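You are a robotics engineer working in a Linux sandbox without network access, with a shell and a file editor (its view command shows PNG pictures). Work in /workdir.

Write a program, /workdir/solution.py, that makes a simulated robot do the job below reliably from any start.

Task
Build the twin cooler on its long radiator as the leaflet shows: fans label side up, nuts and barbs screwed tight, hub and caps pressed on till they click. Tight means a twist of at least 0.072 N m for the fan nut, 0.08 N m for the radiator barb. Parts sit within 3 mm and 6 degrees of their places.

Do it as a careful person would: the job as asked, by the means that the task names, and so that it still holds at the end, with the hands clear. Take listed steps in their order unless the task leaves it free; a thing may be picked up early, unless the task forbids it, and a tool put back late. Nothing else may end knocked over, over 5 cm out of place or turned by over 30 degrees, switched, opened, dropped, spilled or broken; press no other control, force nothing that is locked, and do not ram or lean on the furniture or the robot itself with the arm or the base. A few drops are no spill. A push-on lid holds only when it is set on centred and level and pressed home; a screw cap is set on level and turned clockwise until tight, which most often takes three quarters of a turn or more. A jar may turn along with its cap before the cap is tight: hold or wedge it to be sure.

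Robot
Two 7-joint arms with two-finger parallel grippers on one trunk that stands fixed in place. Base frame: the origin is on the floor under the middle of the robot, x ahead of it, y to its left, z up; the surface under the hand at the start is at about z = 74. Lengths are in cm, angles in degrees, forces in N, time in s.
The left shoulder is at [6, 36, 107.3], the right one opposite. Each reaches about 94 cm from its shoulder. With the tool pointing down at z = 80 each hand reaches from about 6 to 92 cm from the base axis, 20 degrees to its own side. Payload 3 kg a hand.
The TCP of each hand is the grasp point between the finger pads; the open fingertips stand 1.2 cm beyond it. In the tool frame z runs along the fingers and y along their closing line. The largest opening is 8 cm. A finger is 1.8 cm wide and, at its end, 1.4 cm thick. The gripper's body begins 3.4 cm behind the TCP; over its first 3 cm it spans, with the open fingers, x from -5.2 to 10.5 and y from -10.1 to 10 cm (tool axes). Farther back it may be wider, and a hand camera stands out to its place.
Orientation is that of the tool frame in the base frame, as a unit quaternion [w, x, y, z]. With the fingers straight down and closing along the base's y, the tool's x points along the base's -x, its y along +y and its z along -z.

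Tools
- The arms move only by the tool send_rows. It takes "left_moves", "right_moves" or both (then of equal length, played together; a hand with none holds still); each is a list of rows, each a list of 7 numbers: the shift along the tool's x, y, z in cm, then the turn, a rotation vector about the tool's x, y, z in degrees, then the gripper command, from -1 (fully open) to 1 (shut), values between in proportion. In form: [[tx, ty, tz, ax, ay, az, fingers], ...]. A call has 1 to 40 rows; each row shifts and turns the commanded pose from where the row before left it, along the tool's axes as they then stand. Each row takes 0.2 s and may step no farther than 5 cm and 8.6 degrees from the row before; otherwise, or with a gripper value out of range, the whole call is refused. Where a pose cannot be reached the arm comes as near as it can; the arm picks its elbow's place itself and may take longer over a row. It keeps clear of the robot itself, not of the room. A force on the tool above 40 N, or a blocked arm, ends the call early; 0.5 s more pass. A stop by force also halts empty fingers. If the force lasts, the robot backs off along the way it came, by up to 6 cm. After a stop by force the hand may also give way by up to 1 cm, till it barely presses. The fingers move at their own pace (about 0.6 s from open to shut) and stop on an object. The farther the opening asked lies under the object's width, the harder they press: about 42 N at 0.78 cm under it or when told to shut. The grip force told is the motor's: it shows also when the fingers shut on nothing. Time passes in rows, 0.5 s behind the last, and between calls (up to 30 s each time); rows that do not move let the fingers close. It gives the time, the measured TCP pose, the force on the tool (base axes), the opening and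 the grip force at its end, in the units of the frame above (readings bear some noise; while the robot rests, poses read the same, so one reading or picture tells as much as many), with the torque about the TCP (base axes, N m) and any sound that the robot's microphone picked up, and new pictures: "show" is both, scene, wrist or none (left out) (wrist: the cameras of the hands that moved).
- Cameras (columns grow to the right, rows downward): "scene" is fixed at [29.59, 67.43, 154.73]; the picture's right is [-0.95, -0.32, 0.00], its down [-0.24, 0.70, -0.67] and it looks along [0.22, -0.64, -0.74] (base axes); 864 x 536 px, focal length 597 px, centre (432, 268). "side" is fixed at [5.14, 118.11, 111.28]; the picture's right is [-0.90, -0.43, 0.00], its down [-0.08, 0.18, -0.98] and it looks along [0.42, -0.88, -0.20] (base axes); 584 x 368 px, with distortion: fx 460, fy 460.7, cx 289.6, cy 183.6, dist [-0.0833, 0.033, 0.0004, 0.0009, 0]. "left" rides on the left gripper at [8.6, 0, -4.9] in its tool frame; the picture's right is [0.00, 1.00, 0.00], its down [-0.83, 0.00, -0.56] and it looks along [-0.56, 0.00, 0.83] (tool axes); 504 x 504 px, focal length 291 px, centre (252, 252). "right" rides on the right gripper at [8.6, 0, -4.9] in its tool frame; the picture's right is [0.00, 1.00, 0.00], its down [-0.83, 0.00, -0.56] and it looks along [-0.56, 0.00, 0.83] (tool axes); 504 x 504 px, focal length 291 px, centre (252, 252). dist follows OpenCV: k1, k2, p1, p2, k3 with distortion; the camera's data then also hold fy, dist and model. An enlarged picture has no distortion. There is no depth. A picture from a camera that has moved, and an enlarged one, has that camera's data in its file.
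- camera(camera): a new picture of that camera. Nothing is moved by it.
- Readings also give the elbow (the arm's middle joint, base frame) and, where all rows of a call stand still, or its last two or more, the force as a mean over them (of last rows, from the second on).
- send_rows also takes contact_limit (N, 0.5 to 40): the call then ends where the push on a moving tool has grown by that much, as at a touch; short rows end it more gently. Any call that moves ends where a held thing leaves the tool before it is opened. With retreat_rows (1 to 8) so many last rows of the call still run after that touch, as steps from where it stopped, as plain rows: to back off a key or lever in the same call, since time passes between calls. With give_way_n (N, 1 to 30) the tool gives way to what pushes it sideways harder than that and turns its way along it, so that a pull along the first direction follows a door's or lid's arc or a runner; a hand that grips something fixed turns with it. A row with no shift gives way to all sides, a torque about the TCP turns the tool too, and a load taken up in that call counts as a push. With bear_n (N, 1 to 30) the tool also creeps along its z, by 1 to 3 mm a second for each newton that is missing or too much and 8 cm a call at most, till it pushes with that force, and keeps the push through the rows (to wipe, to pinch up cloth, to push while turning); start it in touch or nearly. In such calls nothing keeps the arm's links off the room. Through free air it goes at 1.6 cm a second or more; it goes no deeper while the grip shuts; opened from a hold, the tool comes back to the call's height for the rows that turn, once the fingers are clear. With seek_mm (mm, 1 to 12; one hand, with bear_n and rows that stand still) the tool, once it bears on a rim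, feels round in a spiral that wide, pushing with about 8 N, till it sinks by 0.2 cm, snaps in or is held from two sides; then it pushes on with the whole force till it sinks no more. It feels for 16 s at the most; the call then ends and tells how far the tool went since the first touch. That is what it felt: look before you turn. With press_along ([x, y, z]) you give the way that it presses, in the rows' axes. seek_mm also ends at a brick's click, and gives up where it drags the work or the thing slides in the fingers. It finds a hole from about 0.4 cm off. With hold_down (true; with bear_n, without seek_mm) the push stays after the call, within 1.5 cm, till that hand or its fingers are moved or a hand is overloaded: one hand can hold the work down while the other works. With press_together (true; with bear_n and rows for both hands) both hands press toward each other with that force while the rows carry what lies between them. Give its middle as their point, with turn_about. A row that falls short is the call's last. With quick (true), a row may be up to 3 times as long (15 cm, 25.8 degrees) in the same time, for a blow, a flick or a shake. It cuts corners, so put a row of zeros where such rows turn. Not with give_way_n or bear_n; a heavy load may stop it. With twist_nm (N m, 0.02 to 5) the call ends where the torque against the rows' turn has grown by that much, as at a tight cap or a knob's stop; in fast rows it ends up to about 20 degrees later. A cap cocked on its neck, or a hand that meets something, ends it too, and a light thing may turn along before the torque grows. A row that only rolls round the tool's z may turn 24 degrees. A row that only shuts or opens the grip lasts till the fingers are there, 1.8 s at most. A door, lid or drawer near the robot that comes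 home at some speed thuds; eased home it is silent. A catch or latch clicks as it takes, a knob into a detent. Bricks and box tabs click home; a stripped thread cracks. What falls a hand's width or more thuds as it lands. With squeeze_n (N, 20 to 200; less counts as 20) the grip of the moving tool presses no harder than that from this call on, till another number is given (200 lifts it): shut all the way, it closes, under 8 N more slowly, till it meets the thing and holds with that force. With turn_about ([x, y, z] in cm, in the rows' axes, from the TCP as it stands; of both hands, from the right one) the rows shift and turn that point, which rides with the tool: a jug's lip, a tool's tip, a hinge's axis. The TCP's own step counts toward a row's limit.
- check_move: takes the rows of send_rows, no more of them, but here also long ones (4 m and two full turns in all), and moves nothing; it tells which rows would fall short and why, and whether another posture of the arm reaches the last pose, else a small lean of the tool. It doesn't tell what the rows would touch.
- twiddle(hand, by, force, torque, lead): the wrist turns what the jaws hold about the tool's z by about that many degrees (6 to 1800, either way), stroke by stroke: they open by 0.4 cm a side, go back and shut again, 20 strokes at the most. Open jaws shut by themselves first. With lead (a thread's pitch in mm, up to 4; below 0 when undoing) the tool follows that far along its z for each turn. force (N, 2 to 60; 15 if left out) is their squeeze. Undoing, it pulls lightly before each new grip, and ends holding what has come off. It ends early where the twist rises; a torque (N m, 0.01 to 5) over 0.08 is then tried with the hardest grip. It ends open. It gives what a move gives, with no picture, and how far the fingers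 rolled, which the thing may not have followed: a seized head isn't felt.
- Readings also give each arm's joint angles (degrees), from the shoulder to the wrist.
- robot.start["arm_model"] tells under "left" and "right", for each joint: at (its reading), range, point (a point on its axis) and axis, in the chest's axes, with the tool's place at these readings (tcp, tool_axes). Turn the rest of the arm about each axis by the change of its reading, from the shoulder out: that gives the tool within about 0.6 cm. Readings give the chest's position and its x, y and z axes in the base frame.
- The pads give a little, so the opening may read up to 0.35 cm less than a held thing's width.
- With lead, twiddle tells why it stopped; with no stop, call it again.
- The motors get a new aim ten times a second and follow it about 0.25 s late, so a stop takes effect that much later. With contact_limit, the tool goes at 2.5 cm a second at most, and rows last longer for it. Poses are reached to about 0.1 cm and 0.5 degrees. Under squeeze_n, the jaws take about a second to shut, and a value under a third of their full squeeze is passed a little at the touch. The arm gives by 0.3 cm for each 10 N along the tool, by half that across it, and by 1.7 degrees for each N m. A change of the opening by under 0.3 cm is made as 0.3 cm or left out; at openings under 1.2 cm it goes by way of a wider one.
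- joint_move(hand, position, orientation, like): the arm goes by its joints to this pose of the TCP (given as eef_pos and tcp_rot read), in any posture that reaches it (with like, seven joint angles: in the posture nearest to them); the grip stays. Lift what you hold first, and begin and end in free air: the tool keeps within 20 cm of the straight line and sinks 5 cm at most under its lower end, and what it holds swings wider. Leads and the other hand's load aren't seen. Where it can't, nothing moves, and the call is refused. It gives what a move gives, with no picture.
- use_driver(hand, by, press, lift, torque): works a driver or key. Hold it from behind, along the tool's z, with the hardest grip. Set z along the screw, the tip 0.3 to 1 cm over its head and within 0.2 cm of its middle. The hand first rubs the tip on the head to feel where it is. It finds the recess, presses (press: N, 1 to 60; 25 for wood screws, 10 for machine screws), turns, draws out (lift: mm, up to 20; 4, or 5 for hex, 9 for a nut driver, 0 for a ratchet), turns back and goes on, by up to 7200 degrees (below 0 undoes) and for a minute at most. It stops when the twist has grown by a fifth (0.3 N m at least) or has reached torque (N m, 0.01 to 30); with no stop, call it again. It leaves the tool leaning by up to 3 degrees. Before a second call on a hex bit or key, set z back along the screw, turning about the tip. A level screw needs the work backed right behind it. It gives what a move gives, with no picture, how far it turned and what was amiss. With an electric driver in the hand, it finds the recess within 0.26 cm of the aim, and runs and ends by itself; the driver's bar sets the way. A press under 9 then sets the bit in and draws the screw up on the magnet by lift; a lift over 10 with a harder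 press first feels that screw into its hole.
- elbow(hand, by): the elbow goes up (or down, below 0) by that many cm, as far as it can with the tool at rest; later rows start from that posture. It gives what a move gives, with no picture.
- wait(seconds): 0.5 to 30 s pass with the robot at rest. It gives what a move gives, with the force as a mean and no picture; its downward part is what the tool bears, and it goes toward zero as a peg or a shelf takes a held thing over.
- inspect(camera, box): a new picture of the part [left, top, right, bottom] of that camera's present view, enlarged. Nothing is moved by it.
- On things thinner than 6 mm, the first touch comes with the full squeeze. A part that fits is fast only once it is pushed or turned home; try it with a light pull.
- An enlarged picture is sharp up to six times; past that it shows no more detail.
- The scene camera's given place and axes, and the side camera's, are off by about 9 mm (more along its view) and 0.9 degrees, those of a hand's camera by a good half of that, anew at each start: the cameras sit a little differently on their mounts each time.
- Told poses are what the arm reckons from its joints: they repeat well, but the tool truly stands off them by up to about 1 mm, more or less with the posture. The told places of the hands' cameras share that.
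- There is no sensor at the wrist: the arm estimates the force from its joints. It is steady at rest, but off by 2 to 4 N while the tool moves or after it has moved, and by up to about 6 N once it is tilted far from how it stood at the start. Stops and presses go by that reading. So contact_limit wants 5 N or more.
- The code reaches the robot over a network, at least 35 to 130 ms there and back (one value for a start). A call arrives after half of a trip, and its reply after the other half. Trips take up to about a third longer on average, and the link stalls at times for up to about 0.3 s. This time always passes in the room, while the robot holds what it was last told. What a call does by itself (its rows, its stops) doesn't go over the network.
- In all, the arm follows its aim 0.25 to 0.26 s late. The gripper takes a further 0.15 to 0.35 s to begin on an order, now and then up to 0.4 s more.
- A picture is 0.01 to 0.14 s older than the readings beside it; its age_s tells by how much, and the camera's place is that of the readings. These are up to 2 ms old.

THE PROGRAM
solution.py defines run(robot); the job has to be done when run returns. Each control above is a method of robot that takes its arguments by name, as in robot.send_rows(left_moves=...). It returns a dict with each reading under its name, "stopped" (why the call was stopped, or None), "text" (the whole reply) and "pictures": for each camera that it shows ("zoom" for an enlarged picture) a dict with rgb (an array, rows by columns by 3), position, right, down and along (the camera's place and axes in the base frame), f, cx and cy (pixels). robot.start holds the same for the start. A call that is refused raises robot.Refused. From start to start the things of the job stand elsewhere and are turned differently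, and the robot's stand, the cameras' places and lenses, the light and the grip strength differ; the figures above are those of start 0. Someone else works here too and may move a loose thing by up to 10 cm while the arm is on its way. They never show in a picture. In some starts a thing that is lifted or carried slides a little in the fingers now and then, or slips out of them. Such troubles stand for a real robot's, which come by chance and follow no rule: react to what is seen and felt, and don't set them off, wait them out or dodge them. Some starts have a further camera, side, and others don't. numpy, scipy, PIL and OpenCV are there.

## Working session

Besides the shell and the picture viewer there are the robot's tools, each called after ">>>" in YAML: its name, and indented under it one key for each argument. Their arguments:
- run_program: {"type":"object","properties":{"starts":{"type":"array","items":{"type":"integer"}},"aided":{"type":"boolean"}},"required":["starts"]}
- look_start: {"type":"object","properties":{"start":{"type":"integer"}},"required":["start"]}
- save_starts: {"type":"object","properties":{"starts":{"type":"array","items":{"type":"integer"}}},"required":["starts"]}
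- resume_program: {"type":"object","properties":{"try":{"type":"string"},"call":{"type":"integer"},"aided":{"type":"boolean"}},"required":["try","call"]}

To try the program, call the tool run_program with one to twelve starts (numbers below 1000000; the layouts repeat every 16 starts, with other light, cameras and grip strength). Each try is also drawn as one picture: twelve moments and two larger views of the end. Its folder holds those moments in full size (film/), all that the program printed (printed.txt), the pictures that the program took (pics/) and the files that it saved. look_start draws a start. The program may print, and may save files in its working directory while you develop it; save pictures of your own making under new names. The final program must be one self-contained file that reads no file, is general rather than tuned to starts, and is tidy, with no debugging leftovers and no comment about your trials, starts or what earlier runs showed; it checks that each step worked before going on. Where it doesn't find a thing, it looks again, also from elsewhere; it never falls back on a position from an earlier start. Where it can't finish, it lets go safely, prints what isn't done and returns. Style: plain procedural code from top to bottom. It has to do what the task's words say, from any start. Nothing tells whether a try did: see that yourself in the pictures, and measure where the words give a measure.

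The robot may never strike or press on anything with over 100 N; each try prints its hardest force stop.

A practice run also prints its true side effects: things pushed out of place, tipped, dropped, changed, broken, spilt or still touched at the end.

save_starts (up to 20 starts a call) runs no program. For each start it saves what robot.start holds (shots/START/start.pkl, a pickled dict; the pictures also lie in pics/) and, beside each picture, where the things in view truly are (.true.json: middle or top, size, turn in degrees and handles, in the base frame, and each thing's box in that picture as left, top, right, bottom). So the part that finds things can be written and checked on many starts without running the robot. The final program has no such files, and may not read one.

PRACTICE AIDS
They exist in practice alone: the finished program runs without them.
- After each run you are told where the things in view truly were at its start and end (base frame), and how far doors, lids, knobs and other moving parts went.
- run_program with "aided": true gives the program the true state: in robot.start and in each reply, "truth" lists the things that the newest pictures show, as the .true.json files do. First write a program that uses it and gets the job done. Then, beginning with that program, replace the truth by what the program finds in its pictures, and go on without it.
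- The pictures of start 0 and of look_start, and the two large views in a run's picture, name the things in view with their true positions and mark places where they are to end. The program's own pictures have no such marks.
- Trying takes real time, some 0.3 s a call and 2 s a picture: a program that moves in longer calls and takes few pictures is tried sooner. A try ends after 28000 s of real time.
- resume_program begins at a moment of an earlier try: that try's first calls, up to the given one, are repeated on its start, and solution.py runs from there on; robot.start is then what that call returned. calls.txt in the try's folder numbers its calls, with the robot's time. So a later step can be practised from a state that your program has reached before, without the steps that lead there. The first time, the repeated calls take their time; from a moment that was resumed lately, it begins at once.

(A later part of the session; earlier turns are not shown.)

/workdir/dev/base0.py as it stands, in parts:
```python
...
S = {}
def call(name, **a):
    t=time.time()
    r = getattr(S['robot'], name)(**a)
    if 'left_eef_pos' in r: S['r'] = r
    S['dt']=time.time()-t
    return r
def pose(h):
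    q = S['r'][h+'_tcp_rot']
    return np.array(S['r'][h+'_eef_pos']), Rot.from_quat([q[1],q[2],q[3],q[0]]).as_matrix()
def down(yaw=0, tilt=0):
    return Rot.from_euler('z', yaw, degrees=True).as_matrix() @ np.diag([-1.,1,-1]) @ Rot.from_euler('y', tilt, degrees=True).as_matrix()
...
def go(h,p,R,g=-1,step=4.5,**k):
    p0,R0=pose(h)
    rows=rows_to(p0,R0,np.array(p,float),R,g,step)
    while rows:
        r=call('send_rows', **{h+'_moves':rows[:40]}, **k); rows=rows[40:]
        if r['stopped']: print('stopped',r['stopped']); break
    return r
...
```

View /workdir/pics/a.png

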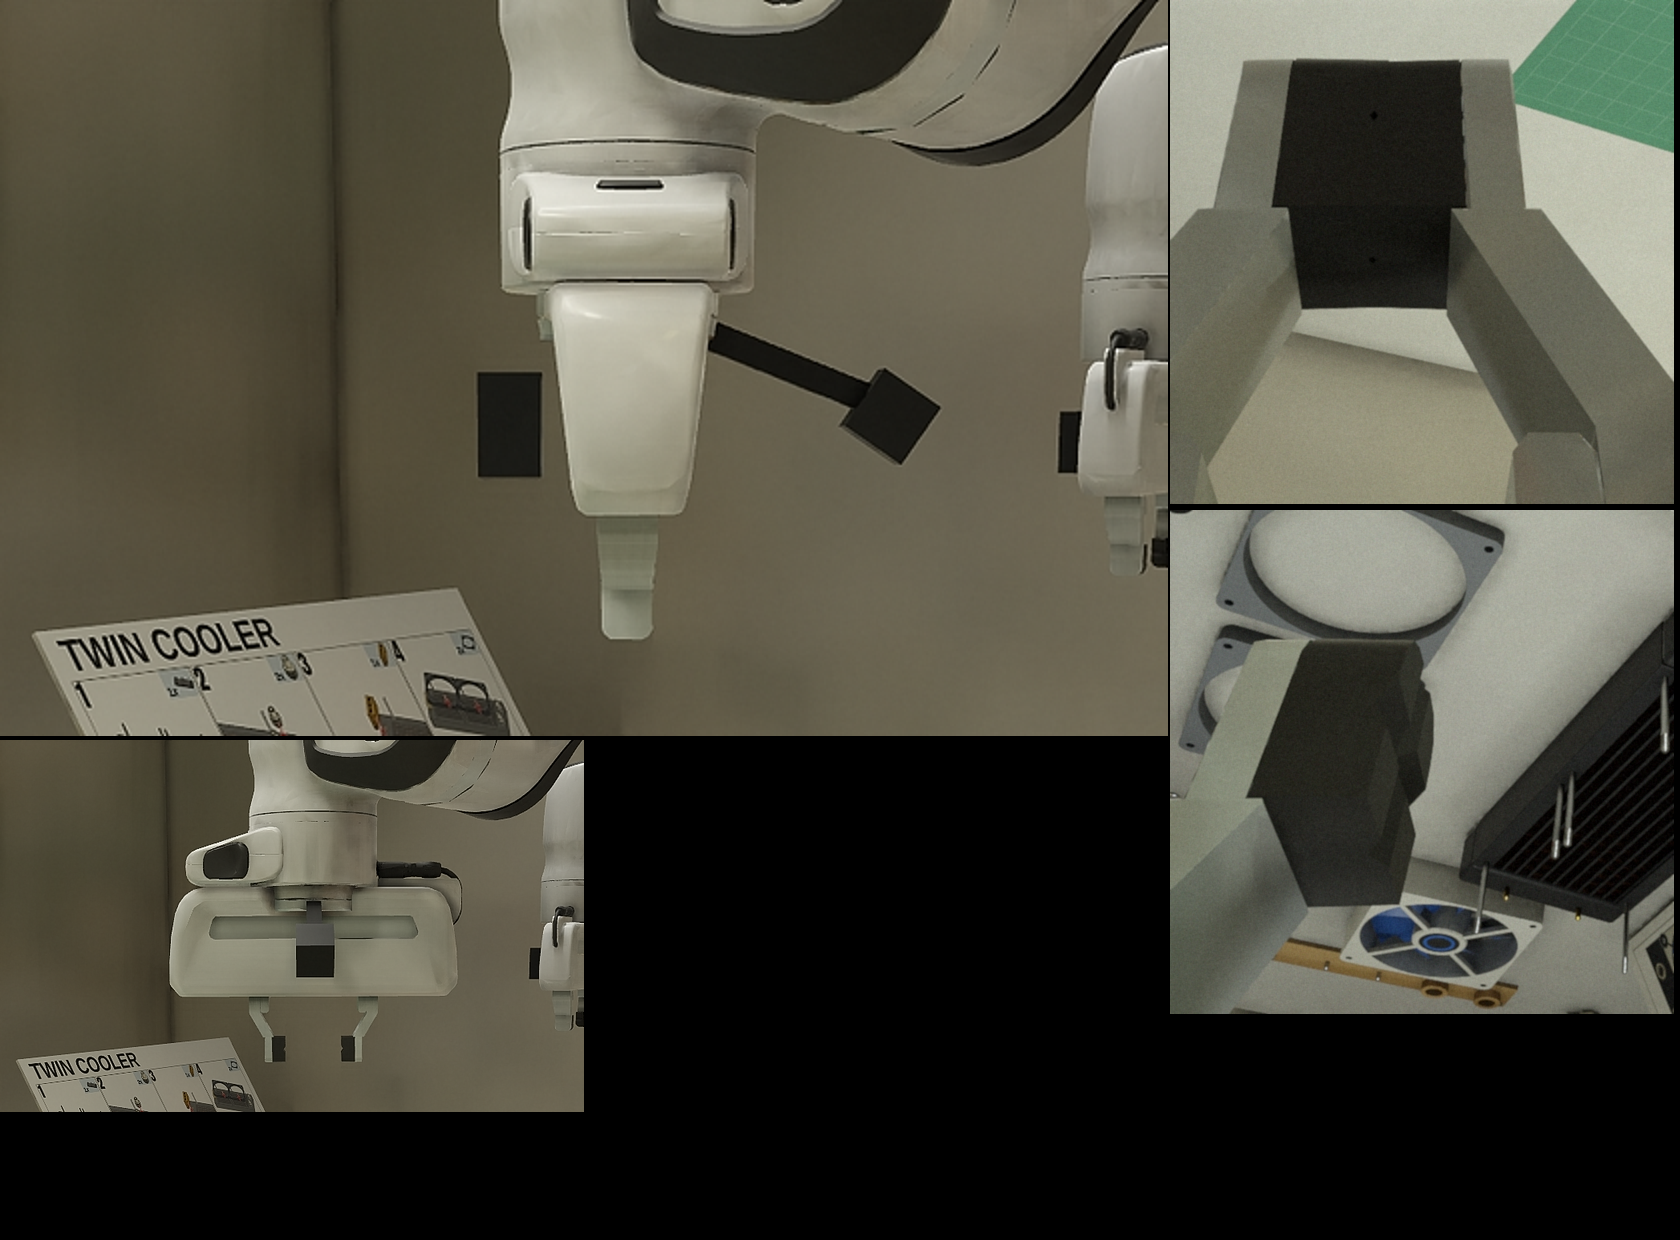

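```bash
cd /workdir; python3 - <<'EOF'
import pickle, numpy as np, json
from scipy.spatial.transform import Rotation as Rot
np.set_printoptions(precision=3, suppress=True, linewidth=160)
for s in range(0,16,3):
    d=pickle.load(open(f'/workdir/shots/{s}/start.pkl','rb'))
    for h in ('left','right'):
        q=d[h+'_tcp_rot']; R=Rot.from_quat([q[1],q[2],q[3],q[0]]).as_matrix(); p=np.array(d[h+'_eef_pos']); c=d['pictures'][h]
        print(s,h,R.T@(c['position']-p), R.T@c['along'], R.T@c['right'], np.array(d['arm_model'][h]['tcp'])+d['chest position']-p)
for s in range(16):
    T={}
    for c in ('scene','left','right','side'):
        for t in json.load(open(f'shots/{s}/pics/000_{c}.true.json'))['things']:
            T[(t['name'],*t['centre'])]=t
    print(s, ' | '.join(f"{t['name'].split()[-1][:4]} {t['centre'][0]:.0f},{t['centre'][1]:.0f},{t['centre'][2]} y{t['yaw']:.0f} t{t['tilt']}" for k,t in sorted(T.items()) if t['name'] not in('fan shroud','finger guard')))
EOF
cat dev/base0.py > solution.py; cat >> solution.py <<'EOF'
CAM=np.array([8.6,0,-4.9]); AL=np.array([-0.5626,0,0.8268])
def aim(h,t,d,yaw,tilt,g=-1):
    R=down(yaw,tilt); p=np.array(t)-R@(CAM+AL*d)
    go(h,p,R,g)
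def px(c,p):
    d=np.array(p)-c['position']; return np.array([c['cx']+c['f']*(d@c['right'])/(d@c['along']), c['cy']+c['f']*(d@c['down'])/(d@c['along'])])
LOG=[]
def shot(h,tag,t=None,half=None):
    if t is None: r=call('camera',camera=h); c=r['pictures'][h]; S['c']=c
    else:
        u,v=np.clip(px(S['c'],t),half,504-half); r=call('inspect',camera=h,box=[int(u-half),int(v-half),int(u+half),int(v+half)]); c=r['pictures']['zoom']
    LOG.append(dict(tag=tag,h=h,pic=c,pose=pose(h),width=S['r'][h+'_width']))
def box(h,tag,b):
    c=call('inspect',camera=h,box=b)['pictures']['zoom']; LOG.append(dict(tag=tag,h=h,pic=c,pose=pose(h),width=S['r'][h+'_width']))
def run(robot):
    S['robot']=robot; S['r']=robot.start
    h='left'
    go('right',[35,-45,104],down(0))
    for yaw,tilt in ((0,34),(45,34),(90,34),(90,0),(45,0),(0,0),(-45,0),(-90,0),(-90,34),(-45,34),(-45,-10),(45,-10)):
        aim(h,[60.9,17.4,76.5],21,yaw,tilt); shot(h,'fan'); shot(h,'fanz',[60.9,17.4,76.5],125)
    aim(h,[60.9,17.4,76.5],15,-26,34); shot(h,'fantop'); shot(h,'fanhub',[60.9,17.4,76.5],60)
    aim(h,[42.8,14.4,74.5],15,0,34); shot(h,'guardtop'); shot(h,'guardz',[42.8,14.4,74.5],130);  shot(h,'guardeye',[48,19.6,74.2],42)
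    aim(h,[42.8,14.4,74.5],15,0,-20); shot(h,'guardside'); shot(h,'guardz',[42.8,14.4,74.5],60)
    aim(h,[44.3,0.3,75],15,0,34); shot(h,'shroudtop'); shot(h,'shroudz',[44.3,0.3,75],130); shot(h,'shroudhole',[49.6,5.3,75],42)
    aim(h,[66.4,2,79],18,-45,34); shot(h,'radtop'); shot(h,'port',[66.6,5,77.5],80)
    aim(h,[66.4,2,79],18,-45,-10); shot(h,'radside'); shot(h,'port',[66.6,5,77.5],80)
    aim(h,[66.4,2,80],25,0,0)
    aim(h,[53.4,33.7,75],14,0,34); shot(h,'nut'); shot(h,'nutz',[53.4,33.7,75],42)
    aim(h,[53.4,33.7,75],14,0,-25); shot(h,'nut'); shot(h,'nutz',[53.4,33.7,75],42)
    aim(h,[76.3,35.1,75],15,0,20); shot(h,'hub'); shot(h,'hubz',[76.3,35.1,75],80)
    aim(h,[76.3,35.1,75],15,90,-20); shot(h,'hub'); shot(h,'hubz',[76.3,35.1,75],80)
    aim(h,[76.3,35.1,75],15,-80,-20); shot(h,'hub'); shot(h,'hubz',[76.3,35.1,75],80)
    aim(h,[76.3,35.1,75],15,0,-20); shot(h,'hub'); shot(h,'hubz',[76.3,35.1,75],80)
    go(h,[55,45,90],down(0,30))
    for g in (-1,0,0.7):
        go(h,[55,45,90],down(0,30),g); go(h,[55,45,90],down(0,30),g); shot(h,'fing')
        w=S['r'][h+'_width']
        for s in (-1,1):
            u=int(252+s*(w/2+0.6)*291/9); box(h,'fingz',[u-60,325,u+60,445])
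    h='right'
    aim(h,[40.3,-49.4,75],14,0,34); shot(h,'barb'); shot(h,'barbz',[40.3,-49.4,75],42); shot(h,'capz',[47,-50.3,74.6],42)
    aim(h,[40.3,-49.4,75],14,0,-20); shot(h,'barb'); shot(h,'barbz',[40.3,-49.4,75],42); shot(h,'capz',[47,-50.3,74.6],42)
    aim(h,[64.3,-21,79],18,0,25); shot(h,'radtop'); shot(h,'pins',[64.3,-22.5,77.5],80); shot(h,'stud',[59.5,-19.5,81],42)
    aim(h,[64.3,-21,79],18,0,-15); shot(h,'radside'); shot(h,'pins',[64.3,-22.5,77.5],80); shot(h,'stud',[59.5,-19.5,81],42)
    pickle.dump(LOG,open('log.pkl','wb'))
EOF
```

```text
0 left [ 8.55  -0.003 -4.83 ] [-0.563  0.     0.827] [-0.001  1.    -0.001] [0.01 0.01 0.  ]
0 right [ 8.64  0.   -4.85] [-0.563  0.002  0.827] [ 0.001  1.    -0.001] [ 0.    0.02 -0.02]
3 left [ 8.59   0.027 -4.76 ] [-0.562  0.     0.827] [-0.001  1.    -0.001] [-0.01 -0.05  0.  ]
3 right [ 8.56  -0.053 -4.85 ] [-0.562  0.     0.827] [-0.001  1.    -0.001] [ 0.   -0.04 -0.02]
6 left [ 8.58  -0.015 -4.853] [-0.563  0.001  0.827] [0.002 1.    0.   ] [ 0.01 -0.05  0.01]
6 right [ 8.64 -0.02 -4.85] [-0.562  0.001  0.827] [ 0.001  1.    -0.001] [-0.03 -0.01  0.  ]
9 left [ 8.59   0.007 -4.823] [-0.562 -0.001  0.827] [0.001 1.    0.001] [0.01 0.01 0.01]
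9 right [ 8.6    0.047 -4.86 ] [-0.561  0.     0.828] [ 0.  1. -0.] [-0.02 -0.01  0.  ]
12 left [ 8.6   0.04 -4.82] [-0.563 -0.     0.826] [-0.001  1.    -0.001] [ 0.02 -0.02  0.02]
12 right [ 8.61 -0.04 -4.88] [-0.562  0.     0.827] [-0.001  1.    -0.001] [0.   0.01 0.  ]
15 left [ 8.58  0.01 -4.82] [-0.562 -0.     0.827] [0.    1.    0.001] [ 0.02  0.   -0.01]
15 right [ 8.53  0.   -4.68] [-0.562 -0.001  0.827] [0.    1.    0.001] [0.02 0.   0.  ]
0 hub 76,35,74.8 y88 t90 | nut 35,2,74.8 y173 t0 | nut 36,34,74.8 y-175 t0 | nut 38,25,74.8 y-51 t0 | nut 53,34,74.8 y62 t0 | radi 66,-9,77.7 y85 t0 | barb 40,-49,75.0 y165 t90 | barb 77,-46,75.0 y-64 t90 | fan 60,-33,75.2 y-90 t0 | fan 61,17,75.2 y-116 t0 | cap 42,-41,74.6 y123 t90 | cap 47,-50,74.6 y-30 t90
1 hub 88,19,74.8 y16 t90 | nut 41,19,74.8 y-179 t0 | nut 48,28,74.8 y-170 t0 | nut 65,30,74.8 y-113 t0 | nut 75,14,74.8 y104 t0 | radi 65,-14,77.7 y-91 t0 | barb 54,-58,75.0 y-35 t90 | barb 63,-58,75.0 y-82 t90 | fan 65,-39,75.2 y-94 t0 | fan 66,12,75.2 y-90 t0 | cap 40,-31,74.6 y180 t90 | cap 55,-53,74.6 y169 t90
2 hub 50,33,75.2 y-30 t90 | nut 29,36,74.8 y46 t0 | nut 44,34,75.2 y150 t0 | nut 63,29,74.8 y133 t0 | nut 68,21,74.8 y-163 t0 | radi 50,-4,77.7 y-90 t0 | barb 40,-35,75.0 y170 t90 | barb 54,-49,75.0 y-168 t90 | fan 52,21,75.2 y25 t0 | fan 68,-41,75.2 y175 t0 | cap 35,-35,74.6 y68 t90 | cap 60,-30,74.6 y-177 t90
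3 hub 48,39,74.8 y99 t90 | nut 55,39,74.8 y-138 t0 | nut 59,33,75.2 y-83 t0 | nut 70,26,74.8 y-179 t0 | nut 71,18,74.8 y-6 t0 | radi 54,-3,77.7 y-97 t0 | barb 56,-47,75.0 y6 t90 | barb 68,-43,75.0 y85 t90 | fan 55,22,75.2 y-95 t0 | fan 56,-27,75.2 y-179 t0 | cap 40,-47,74.6 y33 t90 | cap 40,-39,75.0 y12 t90
4 hub 68,33,74.8 y-85 t90 | nut 53,24,74.8 y9 t0 | nut 58,33,74.8 y14 t0 | nut 76,29,74.8 y-1 t0 | nut 76,8,74.8 y-151 t0 | radi 65,-8,77.7 y-90 t0 | barb 82,-41,75.0 y162 t90 | barb 88,-42,75.0 y132 t90 | fan 64,18,75.2 y-84 t0 | fan 72,-34,75.2 y-178 t0 | cap 66,-49,74.6 y-65 t90 | cap 75,-18,74.6 y109 t90
5 hub 77,14,74.8 y-133 t90 | nut 31,-7,74.8 y-7 t0 | nut 40,30,74.8 y9 t0 | nut 64,11,74.8 y-140 t0 | nut 76,6,74.8 y146 t0 | radi 58,-14,77.7 y-92 t0 | barb 69,-58,75.0 y-71 t90 | barb 81,-45,75.0 y-80 t90 | fan 53,12,75.2 y-84 t0 | fan 60,-40,75.2 y-49 t0 | cap 50,-59,74.6 y81 t90 | cap 69,-50,74.6 y64 t90
6 hub 62,14,74.8 y-171 t90 | nut 29,36,74.8 y-99 t0 | nut 34,30,74.8 y174 t0 | nut 44,43,74.8 y-57 t0 | nut 51,39,74.8 y59 t0 | radi 52,-4,77.7 y-90 t0 | barb 62,-27,75.0 y117 t90 | barb 69,-36,75.0 y-11 t90 | fan 48,-29,75.2 y-89 t0 | fan 51,20,75.2 y-90 t0 | cap 37,-48,74.6 y13 t90 | cap 59,-48,74.6 y81 t90
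7 hub 89,16,74.8 y-172 t90 | nut 51,23,74.8 y-134 t0 | nut 58,19,75.2 y82 t0 | nut 77,24,74.8 y152 t0 | nut 77,13,74.8 y-121 t0 | radi 66,-21,77.7 y-90 t0 | barb 44,-59,75.0 y159 t90 | barb 49,-64,75.0 y-127 t90 | fan 70,3,75.2 y171 t0 | fan 89,-56,75.2 y109 t0 | cap 54,-60,74.6 y-15 t90 | cap 77,-31,74.6 y-159 t90
8 hub 64,22,75.0 y90 t89 | nut 34,16,74.8 y-80 t90 | nut 53,17,75.2 y-152 t0 | nut 56,24,74.8 y-50 t0 | nut 71,14,74.8 y-19 t0 | radi 54,-18,77.7 y-90 t0 | barb 32,-59,75.0 y-29 t90 | barb 53,-61,75.0 y154 t90 | fan 58,-43,75.2 y-21 t0 | fan 58,5,75.2 y88 t0 | cap 43,-63,74.6 y-46 t90 | cap 52,-52,74.6 y39 t90
9 hub 76,39,74.8 y95 t90 | nut 52,28,74.8 y-114 t0 | nut 59,11,74.8 y-140 t0 | nut 59,28,74.8 y161 t0 | nut 68,38,74.8 y102 t0 | radi 71,-3,77.7 y84 t0 | barb 56,-48,75.0 y-26 t90 | barb 66,-23,75.0 y-139 t90 | fan 70,22,75.2 y-18 t0 | fan 88,-34,75.2 y-103 t0 | cap 76,-49,74.6 y179 t90 | cap 82,-22,74.6 y-78 t90
10 hub 43,39,74.8 y87 t90 | nut 32,36,74.8 y-96 t0 | nut 35,31,74.8 y-85 t0 | nut 48,25,74.8 y45 t0 | nut 62,34,75.2 y41 t0 | radi 57,-3,77.7 y-95 t0 | barb 71,-31,75.0 y-173 t90 | barb 73,-41,75.0 y92 t90 | fan 59,-29,75.2 y-113 t0 | fan 59,22,75.2 y32 t0 | cap 42,-48,74.6 y-137 t90 | cap 54,-45,74.6 y113 t90
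11 hub 77,13,74.8 y3 t90 | nut 44,32,74.8 y93 t90 | nut 73,38,74.8 y15 t0 | nut 74,20,74.8 y-179 t0 | nut 76,28,74.8 y-150 t0 | radi 65,-2,77.7 y-93 t0 | barb 57,-40,75.4 y-147 t90 | barb 81,-41,75.0 y28 t90 | fan 64,22,75.2 y-83 t0 | fan 67,-28,75.2 y-86 t0 | cap 52,-41,75.0 y94 t90 | cap 61,-50,74.6 y-58 t90
12 hub 64,19,74.8 y148 t90 | nut 34,2,74.8 y-6 t0 | nut 37,18,74.8 y60 t0 | nut 37,13,74.8 y-170 t0 | nut 42,18,74.8 y176 t0 | radi 61,-23,77.7 y-88 t0 | barb 52,-67,75.0 y106 t90 | barb 67,-63,75.0 y3 t90 | fan 60,-48,75.2 y-94 t0 | fan 62,1,75.2 y-90 t0 | cap 35,-45,74.6 y-174 t90 | cap 78,-62,74.6 y160 t90
13 hub 55,37,75.0 y90 t87 | nut 39,36,74.8 y115 t0 | nut 58,26,74.8 y-101 t0 | nut 79,30,74.8 y-21 t0 | nut 80,34,74.8 y-34 t0 | radi 64,-3,77.7 y-94 t0 | barb 57,-43,75.0 y-13 t92 | barb 80,-40,75.0 y-2 t90 | fan 61,-28,75.2 y-92 t0 | fan 67,22,75.2 y-176 t0 | cap 80,-28,74.6 y-73 t90 | cap 90,-25,74.6 y108 t90
14 hub 81,19,74.8 y-173 t90 | nut 37,11,74.8 y68 t0 | nut 54,24,75.2 y44 t0 | nut 73,25,74.8 y-18 t0 | nut 74,15,74.8 y-107 t0 | radi 63,-12,77.7 y-100 t0 | barb 42,-56,75.0 y-18 t90 | barb 61,-57,75.0 y165 t90 | fan 60,-39,75.2 y-98 t0 | fan 64,13,75.2 y-89 t0 | cap 52,-53,74.6 y0 t90 | cap 74,-48,74.6 y137 t90
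15 hub 65,30,74.8 y-88 t90 | nut 28,37,74.8 y-105 t0 | nut 34,37,74.8 y-154 t0 | nut 61,22,74.8 y-30 t0 | nut 62,17,74.8 y45 t0 | radi 54,-4,77.7 y-85 t0 | barb 27,-39,75.0 y142 t90 | barb 73,-40,75.0 y21 t90 | fan 50,23,75.2 y153 t0 | fan 62,-31,75.2 y-21 t0 | cap 34,-46,74.6 y57 t90 | cap 39,-37,74.6 y114 t90
```

>>> run_program:
  starts: [0,16]

```text
start 0: the program ran to its end; ended at 83 s after 108 calls; force stops 1, the hardest at 40 N; side effects: none; picture: runs/005_start0/film.png
truly, at the start (base frame, cm): long radiator middle [65.5, -8.8, 77.7], turned 85.0 degrees; fan shroud middle [44.3, 0.3, 74.5], turned -93.0 degrees; radiator fan middle [60.9, 17.4, 75.2], turned -116.0 degrees; finger guard middle [42.8, 14.4, 74.7], turned -90.0 degrees; fan shroud middle [44.7, -13.7, 74.5], turned -91.0 degrees; radiator fan middle [60.3, -33.3, 75.2], turned -90.0 degrees; finger guard middle [45.0, -31.9, 74.7], turned -85.0 degrees; radiator barb middle [76.8, -45.9, 75.0], turned -64.0 degrees; radiator barb middle [40.3, -49.4, 75.0], turned 165.0 degrees; fan hub middle [76.3, 35.1, 74.8], turned 88.0 degrees; fan nut middle [37.5, 24.7, 74.8], turned -51.0 degrees; fan nut middle [36.0, 34.3, 74.8], turned -175.0 degrees; fan nut middle [53.4, 33.7, 74.8], turned 62.0 degrees; fan nut middle [35.0, 2.3, 74.8], turned 173.0 degrees; stud cap middle [41.5, -41.0, 74.6], turned 123.0 degrees; stud cap middle [47.0, -50.3, 74.6], turned -30.0 degrees
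truly, at the end (base frame, cm): long radiator middle [65.5, -8.8, 77.7], turned 85.0 degrees; fan shroud middle [44.3, 0.3, 74.5], turned -93.0 degrees; radiator fan middle [60.9, 17.4, 75.2], turned -116.0 degrees; finger guard middle [42.8, 14.4, 74.7], turned -90.0 degrees; fan shroud middle [44.7, -13.7, 74.5], turned -91.0 degrees; radiator fan middle [60.3, -33.3, 75.2], turned -90.0 degrees; finger guard middle [45.0, -31.9, 74.7], turned -85.0 degrees; radiator barb middle [76.8, -45.9, 75.0], turned -64.0 degrees; radiator barb middle [40.3, -49.4, 75.0], turned 165.0 degrees; fan hub middle [76.3, 35.1, 74.8], turned 88.0 degrees; fan nut middle [37.5, 24.7, 74.8], turned -51.0 degrees; fan nut middle [36.0, 34.3, 74.8], turned -175.0 degrees; fan nut middle [53.4, 33.7, 74.8], turned 62.0 degrees; fan nut middle [35.0, 2.3, 74.8], turned 173.0 degrees; leaflet middle [85.1, -11.5, 87.3], turned -93.0 degrees
stopped stopped in row 5 (right hand): the force on the tool passed its limit at 40 N (the readings are from after the stop); the commanded pose is now the measured one

start 16: the program ran to its end; ended at 81 s after 108 calls; force stops 2, the hardest at 40 N; side effects: none; picture: runs/005_start16/film.png
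truly, at the start (base frame, cm): long radiator middle [65.5, -8.8, 77.7], turned 85.0 degrees; fan shroud middle [44.3, 0.3, 74.5], turned -93.0 degrees; radiator fan middle [60.9, 17.5, 75.2], turned -116.0 degrees; finger guard middle [42.8, 14.5, 74.7], turned -90.0 degrees; fan shroud middle [44.7, -13.7, 74.5], turned -91.0 degrees; radiator fan middle [60.3, -33.3, 75.2], turned -90.0 degrees; finger guard middle [45.0, -31.8, 74.7], turned -85.0 degrees; radiator barb middle [76.8, -45.9, 75.0], turned -64.0 degrees; radiator barb middle [40.3, -49.4, 75.0], turned 165.0 degrees; fan hub middle [76.2, 35.1, 74.8], turned 88.0 degrees; fan nut middle [37.5, 24.7, 74.8], turned -51.0 degrees; fan nut middle [36.0, 34.3, 74.8], turned -175.0 degrees; fan nut middle [53.4, 33.7, 74.8], turned 62.0 degrees; fan nut middle [35.0, 2.4, 74.8], turned 173.0 degrees; stud cap middle [41.6, -41.0, 74.6], turned 123.0 degrees; stud cap middle [47.0, -50.3, 74.6], turned -30.0 degrees
truly, at the end (base frame, cm): long radiator middle [65.5, -8.8, 77.7], turned 85.0 degrees; fan shroud middle [44.3, 0.3, 74.5], turned -93.0 degrees; radiator fan middle [60.9, 17.5, 75.2], turned -116.0 degrees; finger guard middle [42.8, 14.5, 74.7], turned -90.0 degrees; fan shroud middle [44.7, -13.7, 74.5], turned -91.0 degrees; radiator fan middle [60.3, -33.3, 75.2], turned -90.0 degrees; finger guard middle [45.0, -31.8, 74.7], turned -85.0 degrees; radiator barb middle [76.8, -45.9, 75.0], turned -64.0 degrees; radiator barb middle [40.3, -49.4, 75.0], turned 165.0 degrees; fan hub middle [76.2, 35.1, 74.8], turned 88.0 degrees; fan nut middle [37.5, 24.7, 74.8], turned -51.0 degrees; fan nut middle [36.0, 34.3, 74.8], turned -175.0 degrees; fan nut middle [53.4, 33.7, 74.8],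 turned 62.0 degrees; fan nut middle [35.0, 2.4, 74.8], turned 173.0 degrees; stud cap middle [41.6, -41.0, 74.6], turned 123.0 degrees; stud cap middle [47.0, -50.3, 74.6], turned -30.0 degrees
stopped stopped in row 6 (right hand): the force on the tool passed its limit at 40 N (the readings are from after the stop); the commanded pose is now the measured one
stopped stopped in row 5 (right hand): the force on the tool passed its limit at 40 N (the readings are from after the stop); the commanded pose is now the measured one
```

```bash
ls /workdir/runs/*
```

```text
/workdir/runs/002_start0:
calls.txt
film
film.png
pics
printed.txt
solution.py

/workdir/runs/003_start0:
calls.txt
film
film.png
pics
printed.txt
solution.py

/workdir/runs/004_start0:
calls.txt
film
film.png
pics
printed.txt
solution.py

/workdir/runs/005_start0:
calls.txt
film
film.png
log.pkl
pics
printed.txt
solution.py

/workdir/runs/005_start16:
calls.txt
film
film.png
log.pkl
pics
printed.txt
solution.py
```

```bash
cd /workdir; ls -l --time-style=full-iso runs/005_start0 runs/005_start16 | grep -v total; grep -n stop runs/005_start0/calls.txt | head; tail -22 runs/005_start0/calls.txt | head -12; python3 - <<'EOF'
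import pickle, numpy as np
from PIL import Image
np.set_printoptions(precision=3, suppress=True, linewidth=160)
L=pickle.load(open('runs/005_start0/log.pkl','rb'))
for i,e in enumerate(L):
    p,R=e['pose']; c=e['pic']
    if i%6==0: print(i,e['tag'],R.T@(c['position']-p), R.T@c['along'], c['f'], c['cx'], c['cy'], e['width'])
print([(i,e['tag']) for i,e in enumerate(L)])
def sheet(idx,name,n=3):
    ims=[L[i]['pic']['rgb'] for i in idx]
    while len(ims)%n: ims.append(np.zeros_like(ims[0]))
    Image.fromarray(np.vstack([np.hstack(ims[i:i+n]) for i in range(0,len(ims),n)])).save(name)
sheet([24,25,27,28,30,32,33,35,37],'pics/a.png')
sheet([39,41,43,45,47,49,60,61,63],'pics/b.png')
EOF
```

```text
runs/005_start0:
-rw-r--r-- 1 agent agent     1974 1970-01-01 00:00:00.000000000 +0000 calls.txt
drwxr-xr-x 2 agent agent     4096 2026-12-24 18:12:33.428093530 +0000 film
-rw-r--r-- 1 agent agent  1398232 1970-01-01 00:00:00.000000000 +0000 film.png
-rw-r--r-- 1 agent agent 54144708 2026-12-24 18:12:24.140093191 +0000 log.pkl
drwxr-xr-x 2 agent agent     4096 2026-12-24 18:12:24.055199672 +0000 pics
-rw-r--r-- 1 agent agent      169 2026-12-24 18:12:12.556980547 +0000 printed.txt
-rw-r--r-- 1 agent agent     4467 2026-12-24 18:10:10.889892459 +0000 solution.py

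runs/005_start16:
-rw-r--r-- 1 agent agent     1974 1970-01-01 00:00:00.000000000 +0000 calls.txt
drwxr-xr-x 2 agent agent     4096 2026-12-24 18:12:30.728093432 +0000 film
-rw-r--r-- 1 agent agent  1357268 1970-01-01 00:00:00.000000000 +0000 film.png
-rw-r--r-- 1 agent agent 54144708 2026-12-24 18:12:22.068093115 +0000 log.pkl
drwxr-xr-x 2 agent agent     4096 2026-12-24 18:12:21.930137739 +0000 pics
-rw-r--r-- 1 agent agent      338 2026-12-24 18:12:09.113949653 +0000 printed.txt
-rw-r--r-- 1 agent agent     4467 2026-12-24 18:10:12.048858310 +0000 solution.py
87 70.9 s inspect
88 72.2 s send_rows
89 73.0 s send_rows
90 73.0 s camera
91 73.1 s inspect
92 73.2 s inspect
93 75.0 s send_rows
94 75.1 s camera
95 75.2 s inspect
96 75.3 s inspect
97 78.2 s send_rows
98 78.3 s camera
0 fan [ 8.577 -0.009 -4.849] [-0.562  0.001  0.827] 291.1 252.0 252.0 8.0
6 fan [ 8.603 -0.012 -4.819] [-0.562 -0.001  0.827] 291.1 252.0 252.0 8.0
12 fan [ 8.556  0.004 -4.832] [-0.563  0.001  0.826] 291.1 252.0 252.0 8.0
18 fan [ 8.547 -0.004 -4.881] [-0.563  0.001  0.827] 291.1 252.0 252.0 8.0
24 fantop [ 8.52   0.024 -4.868] [-0.562  0.001  0.827] 291.1 252.0 252.0 8.0
30 guardz [ 8.608 -0.053 -4.812] [-0.562  0.001  0.827] 1222.4 252.0 247.8 8.0
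36 radside [ 8.511  0.012 -4.933] [-0.561  0.002  0.828] 291.1 252.0 252.0 8.0
42 hub [ 8.581 -0.053 -4.849] [-0.563  0.     0.826] 291.1 252.0 252.0 8.0
48 hub [ 8.564 -0.007 -4.818] [-0.563  0.     0.826] 291.1 252.0 252.0 8.0
54 fingz [ 8.539 -0.054 -4.881] [-0.562  0.002  0.827] 1222.4 609.0 -306.6 4.0
60 barbz [ 8.63  -0.006 -4.791] [-0.564 -0.002  0.826] 1746.3 288.0 246.0 8.0
66 pins [ 8.634 -0.047 -4.889] [-0.563  0.006  0.826] 916.8 318.1 267.8 8.0
[(0, 'fan'), (1, 'fanz'), (2, 'fan'), (3, 'fanz'), (4, 'fan'), (5, 'fanz'), (6, 'fan'), (7, 'fanz'), (8, 'fan'), (9, 'fanz'), (10, 'fan'), (11, 'fanz'), (12, 'fan'), (13, 'fanz'), (14, 'fan'), (15, 'fanz'), (16, 'fan'), (17, 'fanz'), (18, 'fan'), (19, 'fanz'), (20, 'fan'), (21, 'fanz'), (22, 'fan'), (23, 'fanz'), (24, 'fantop'), (25, 'fanhub'), (26, 'guardtop'), (27, 'guardz'), (28, 'guardeye'), (29, 'guardside'), (30, 'guardz'), (31, 'shroudtop'), (32, 'shroudz'), (33, 'shroudhole'), (34, 'radtop'), (35, 'port'), (36, 'radside'), (37, 'port'), (38, 'nut'), (39, 'nutz'), (40, 'nut'), (41, 'nutz'), (42, 'hub'), (43, 'hubz'), (44, 'hub'), (45, 'hubz'), (46, 'hub'), (47, 'hubz'), (48, 'hub'), (49, 'hubz'), (50, 'fing'), (51, 'fingz'), (52, 'fingz'), (53, 'fing'), (54, 'fingz'), (55, 'fingz'), (56, 'fing'), (57, 'fingz'), (58, 'fingz'), (59, 'barb'), (60, 'barbz'), (61, 'capz'), (62, 'barb'), (63, 'barbz'), (64, 'capz'), (65, 'radtop'), (66, 'pins'), (67, 'stud'), (68, 'radside'), (69, 'pins'), (70, 'stud')]
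```

View /workdir/pics/a.png

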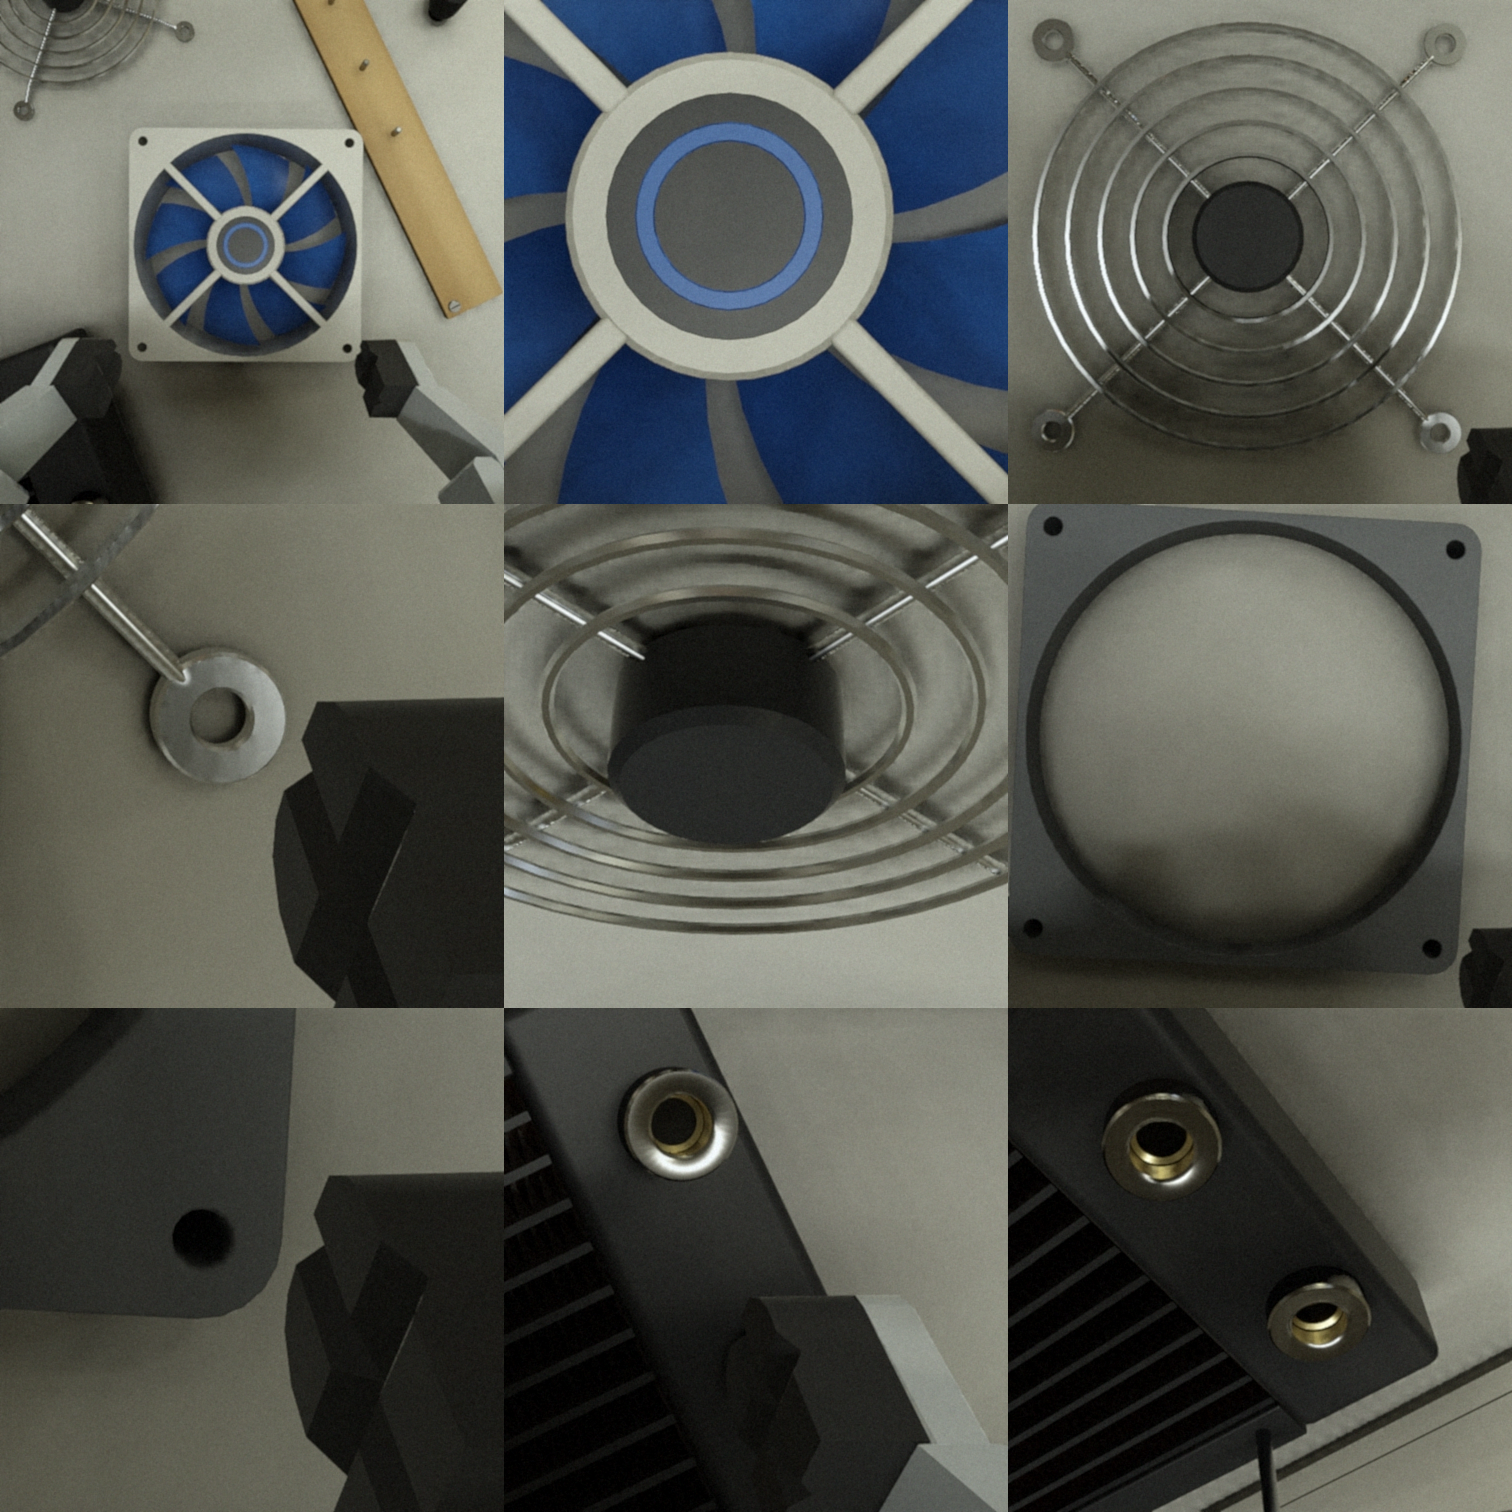

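View /workdir/pics/b.png

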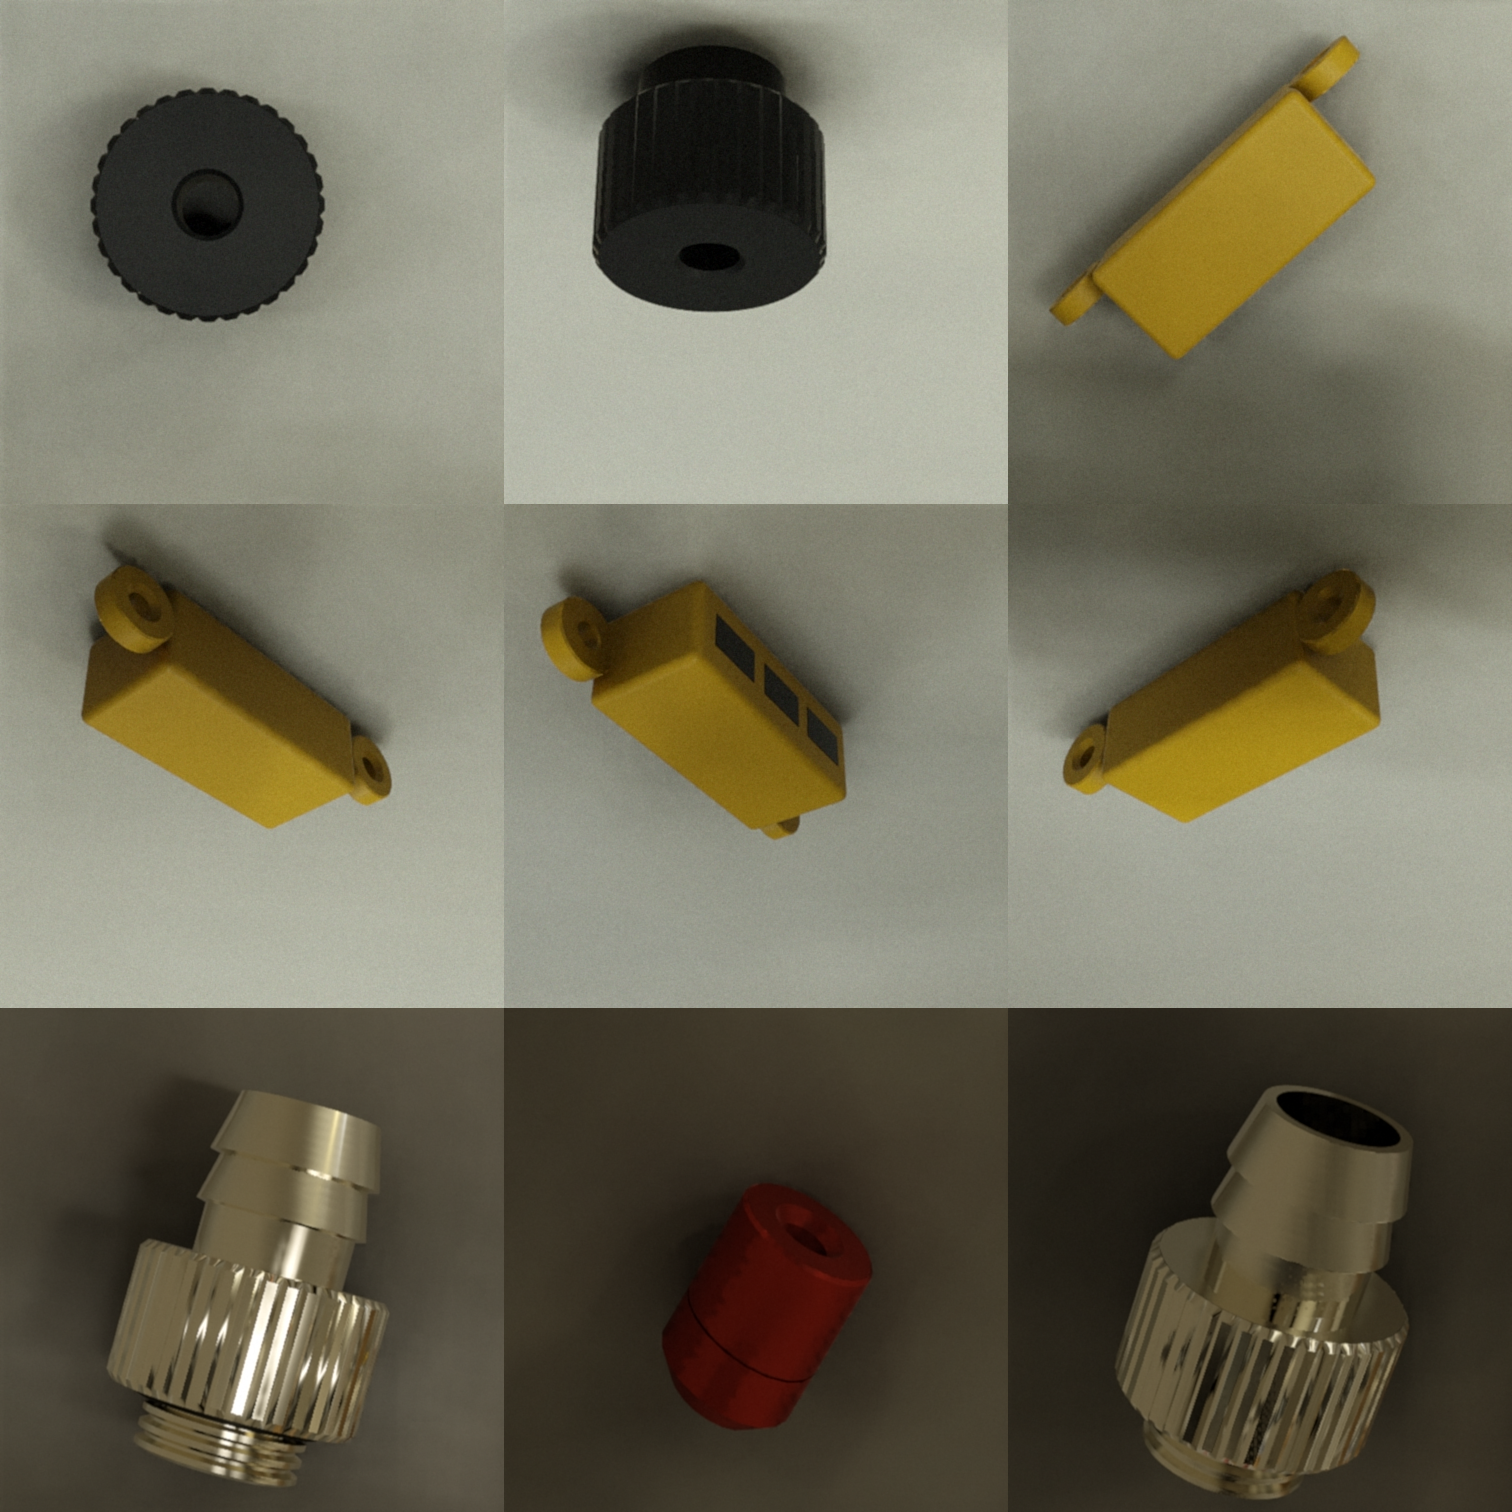

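```bash
cd /workdir; cat > dev/cal0.py <<'EOF'
import pickle, numpy as np, cv2, sys
from scipy.optimize import least_squares
from scipy.spatial.transform import Rotation as Rot
np.set_printoptions(precision=3, suppress=True, linewidth=160)
CAM=np.array([8.58,0,-4.84]); MR=Rot.from_euler('y',-34.21,degrees=True).as_matrix()@np.array([[0,-1,0],[1,0,0],[0,0,1.]])
def told(c):
    R=np.array([c['right'],c['down'],c['along']]).T; u,_,vt=np.linalg.svd(R); return np.array(c['position']),u@vt
def campose(e,m,src='cam'):
    if src=='cam':
        p,R=told(e['pic']); Rt=R@MR.T; pt=p-Rt@CAM
    else: pt,Rt=e['pose']
    return pt+Rt@(CAM+m[:3]), Rt@Rot.from_rotvec(np.radians(m[3:])).as_matrix()@MR
def proj(e,m,P,src='cam'):
    p,R=campose(e,m,src); d=(np.atleast_2d(P)-p)@R; c=e['pic']; return d[:,:2]/d[:,2:]*c['f']+[c['cx'],c['cy']]
def holes(x):
    a=np.radians(x[3]); s=x[4]/2
    return np.array([[x[0]+s*(i*np.cos(a)-j*np.sin(a)),x[1]+s*(i*np.sin(a)+j*np.cos(a)),x[2]] for i,j in((1,1),(1,-1),(-1,-1),(-1,1))])
def calib(run,verbose=True):
    L=pickle.load(open(run+'/log.pkl','rb'))
    x=np.array([60.9,17.4,76.5,-116,10.5]); m=np.zeros(6)
    for win in (22,10,9):
        obs=[]
        for e in L[:24]:
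            if e['tag']!='fanz': continue
            g=cv2.cvtColor(e['pic']['rgb'],cv2.COLOR_RGB2GRAY).astype(np.float32)
            for k,uv in enumerate(proj(e,m,holes(x))):
                u,v=np.round(uv).astype(int)
                if min(u,v)<win or max(u,v)>503-win: continue
                w=g[v-win:v+win+1,u-win:u+win+1]
                bh=cv2.morphologyEx(g,cv2.MORPH_BLACKHAT,np.ones((17,17)))[v-win:v+win+1,u-win:u+win+1]
                if bh.max()<40: continue
                n,lab,st,ce=cv2.connectedComponentsWithStats((bh>bh.max()*0.4).astype(np.uint8))
                ok=[i for i in range(1,n) if 15<st[i,4]<130 and max(st[i,2:4])<16]
                if not ok: continue
                i=min(ok,key=lambda i:np.linalg.norm(ce[i]-win)); obs.append((e,k,ce[i]+[u-win,v-win]+0.5))
        for src in ('tool','cam'):
            f=lambda z: np.concatenate([proj(e,z[:6],holes(z[6:])[k],src)[0]-uv for e,k,uv in obs])
            r=least_squares(f,np.r_[m,x],loss='soft_l1'); 
            if verbose and win==9: print(src,len(obs),r.x,np.median(np.abs(r.fun)),r.fun.std())
        m,x=r.x[:6],r.x[6:]
    if verbose:
        for e in L[1:24:2]:
            print(np.array([f for (ee,k,uv),f in zip(obs,r.fun.reshape(-1,2)) if ee is e]).round(1).tolist())
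    return L,m,x
if __name__=='__main__':
    calib('runs/005_start0'); calib('runs/005_start16')
EOF
python3 dev/cal0.py
```

```text
tool 14 [   2.922    0.998   -5.165    0.136   -0.652    0.911   60.897   17.55    76.723 -117.552   13.461] 0.2767966247631506 0.42220816625792823
cam 14 [  -0.946    0.324    1.058   -0.141   -0.557   -0.612   60.939   17.522   76.284 -116.168    9.934] 0.14386338317245873 0.17102582691175555
[]
[]
[]
[[0.1, -0.2], [-0.0, -0.2]]
[[-0.2, 0.1], [0.2, -0.1]]
[[0.3, 0.4], [0.1, 0.2]]
[[0.0, -0.1], [-0.0, -0.1]]
[[-0.1, 0.1], [-0.3, -0.1]]
[]
[]
[[-0.2, 0.1], [0.3, 0.2]]
[[-0.1, -0.2], [-0.0, -0.0]]
tool 17 [   2.772   -0.212   -4.2      0.337   -0.288    0.513   60.956   17.513   76.552 -116.773   12.39 ] 0.22011353450122328 0.29136247552960814
cam 17 [   0.973   -0.558   -1.329   -0.249   -0.541    0.019   60.91    17.536   76.452 -116.56    10.801] 0.2898625456199113 0.44641342237979104
[]
[[-0.8, -0.1]]
[]
[[0.2, -0.9], [0.5, -0.1]]
[[0.1, -0.5], [0.0, -0.2]]
[[-0.2, 0.5], [-0.6, 0.4]]
[[-0.2, -0.0], [-0.1, 0.4]]
[[-1.0, -0.6], [-0.5, -0.5]]
[]
[[0.3, 0.0], [0.5, 0.2]]
[[0.2, 0.2], [0.8, -0.1]]
[[0.4, 0.3], [0.3, 0.8]]
```

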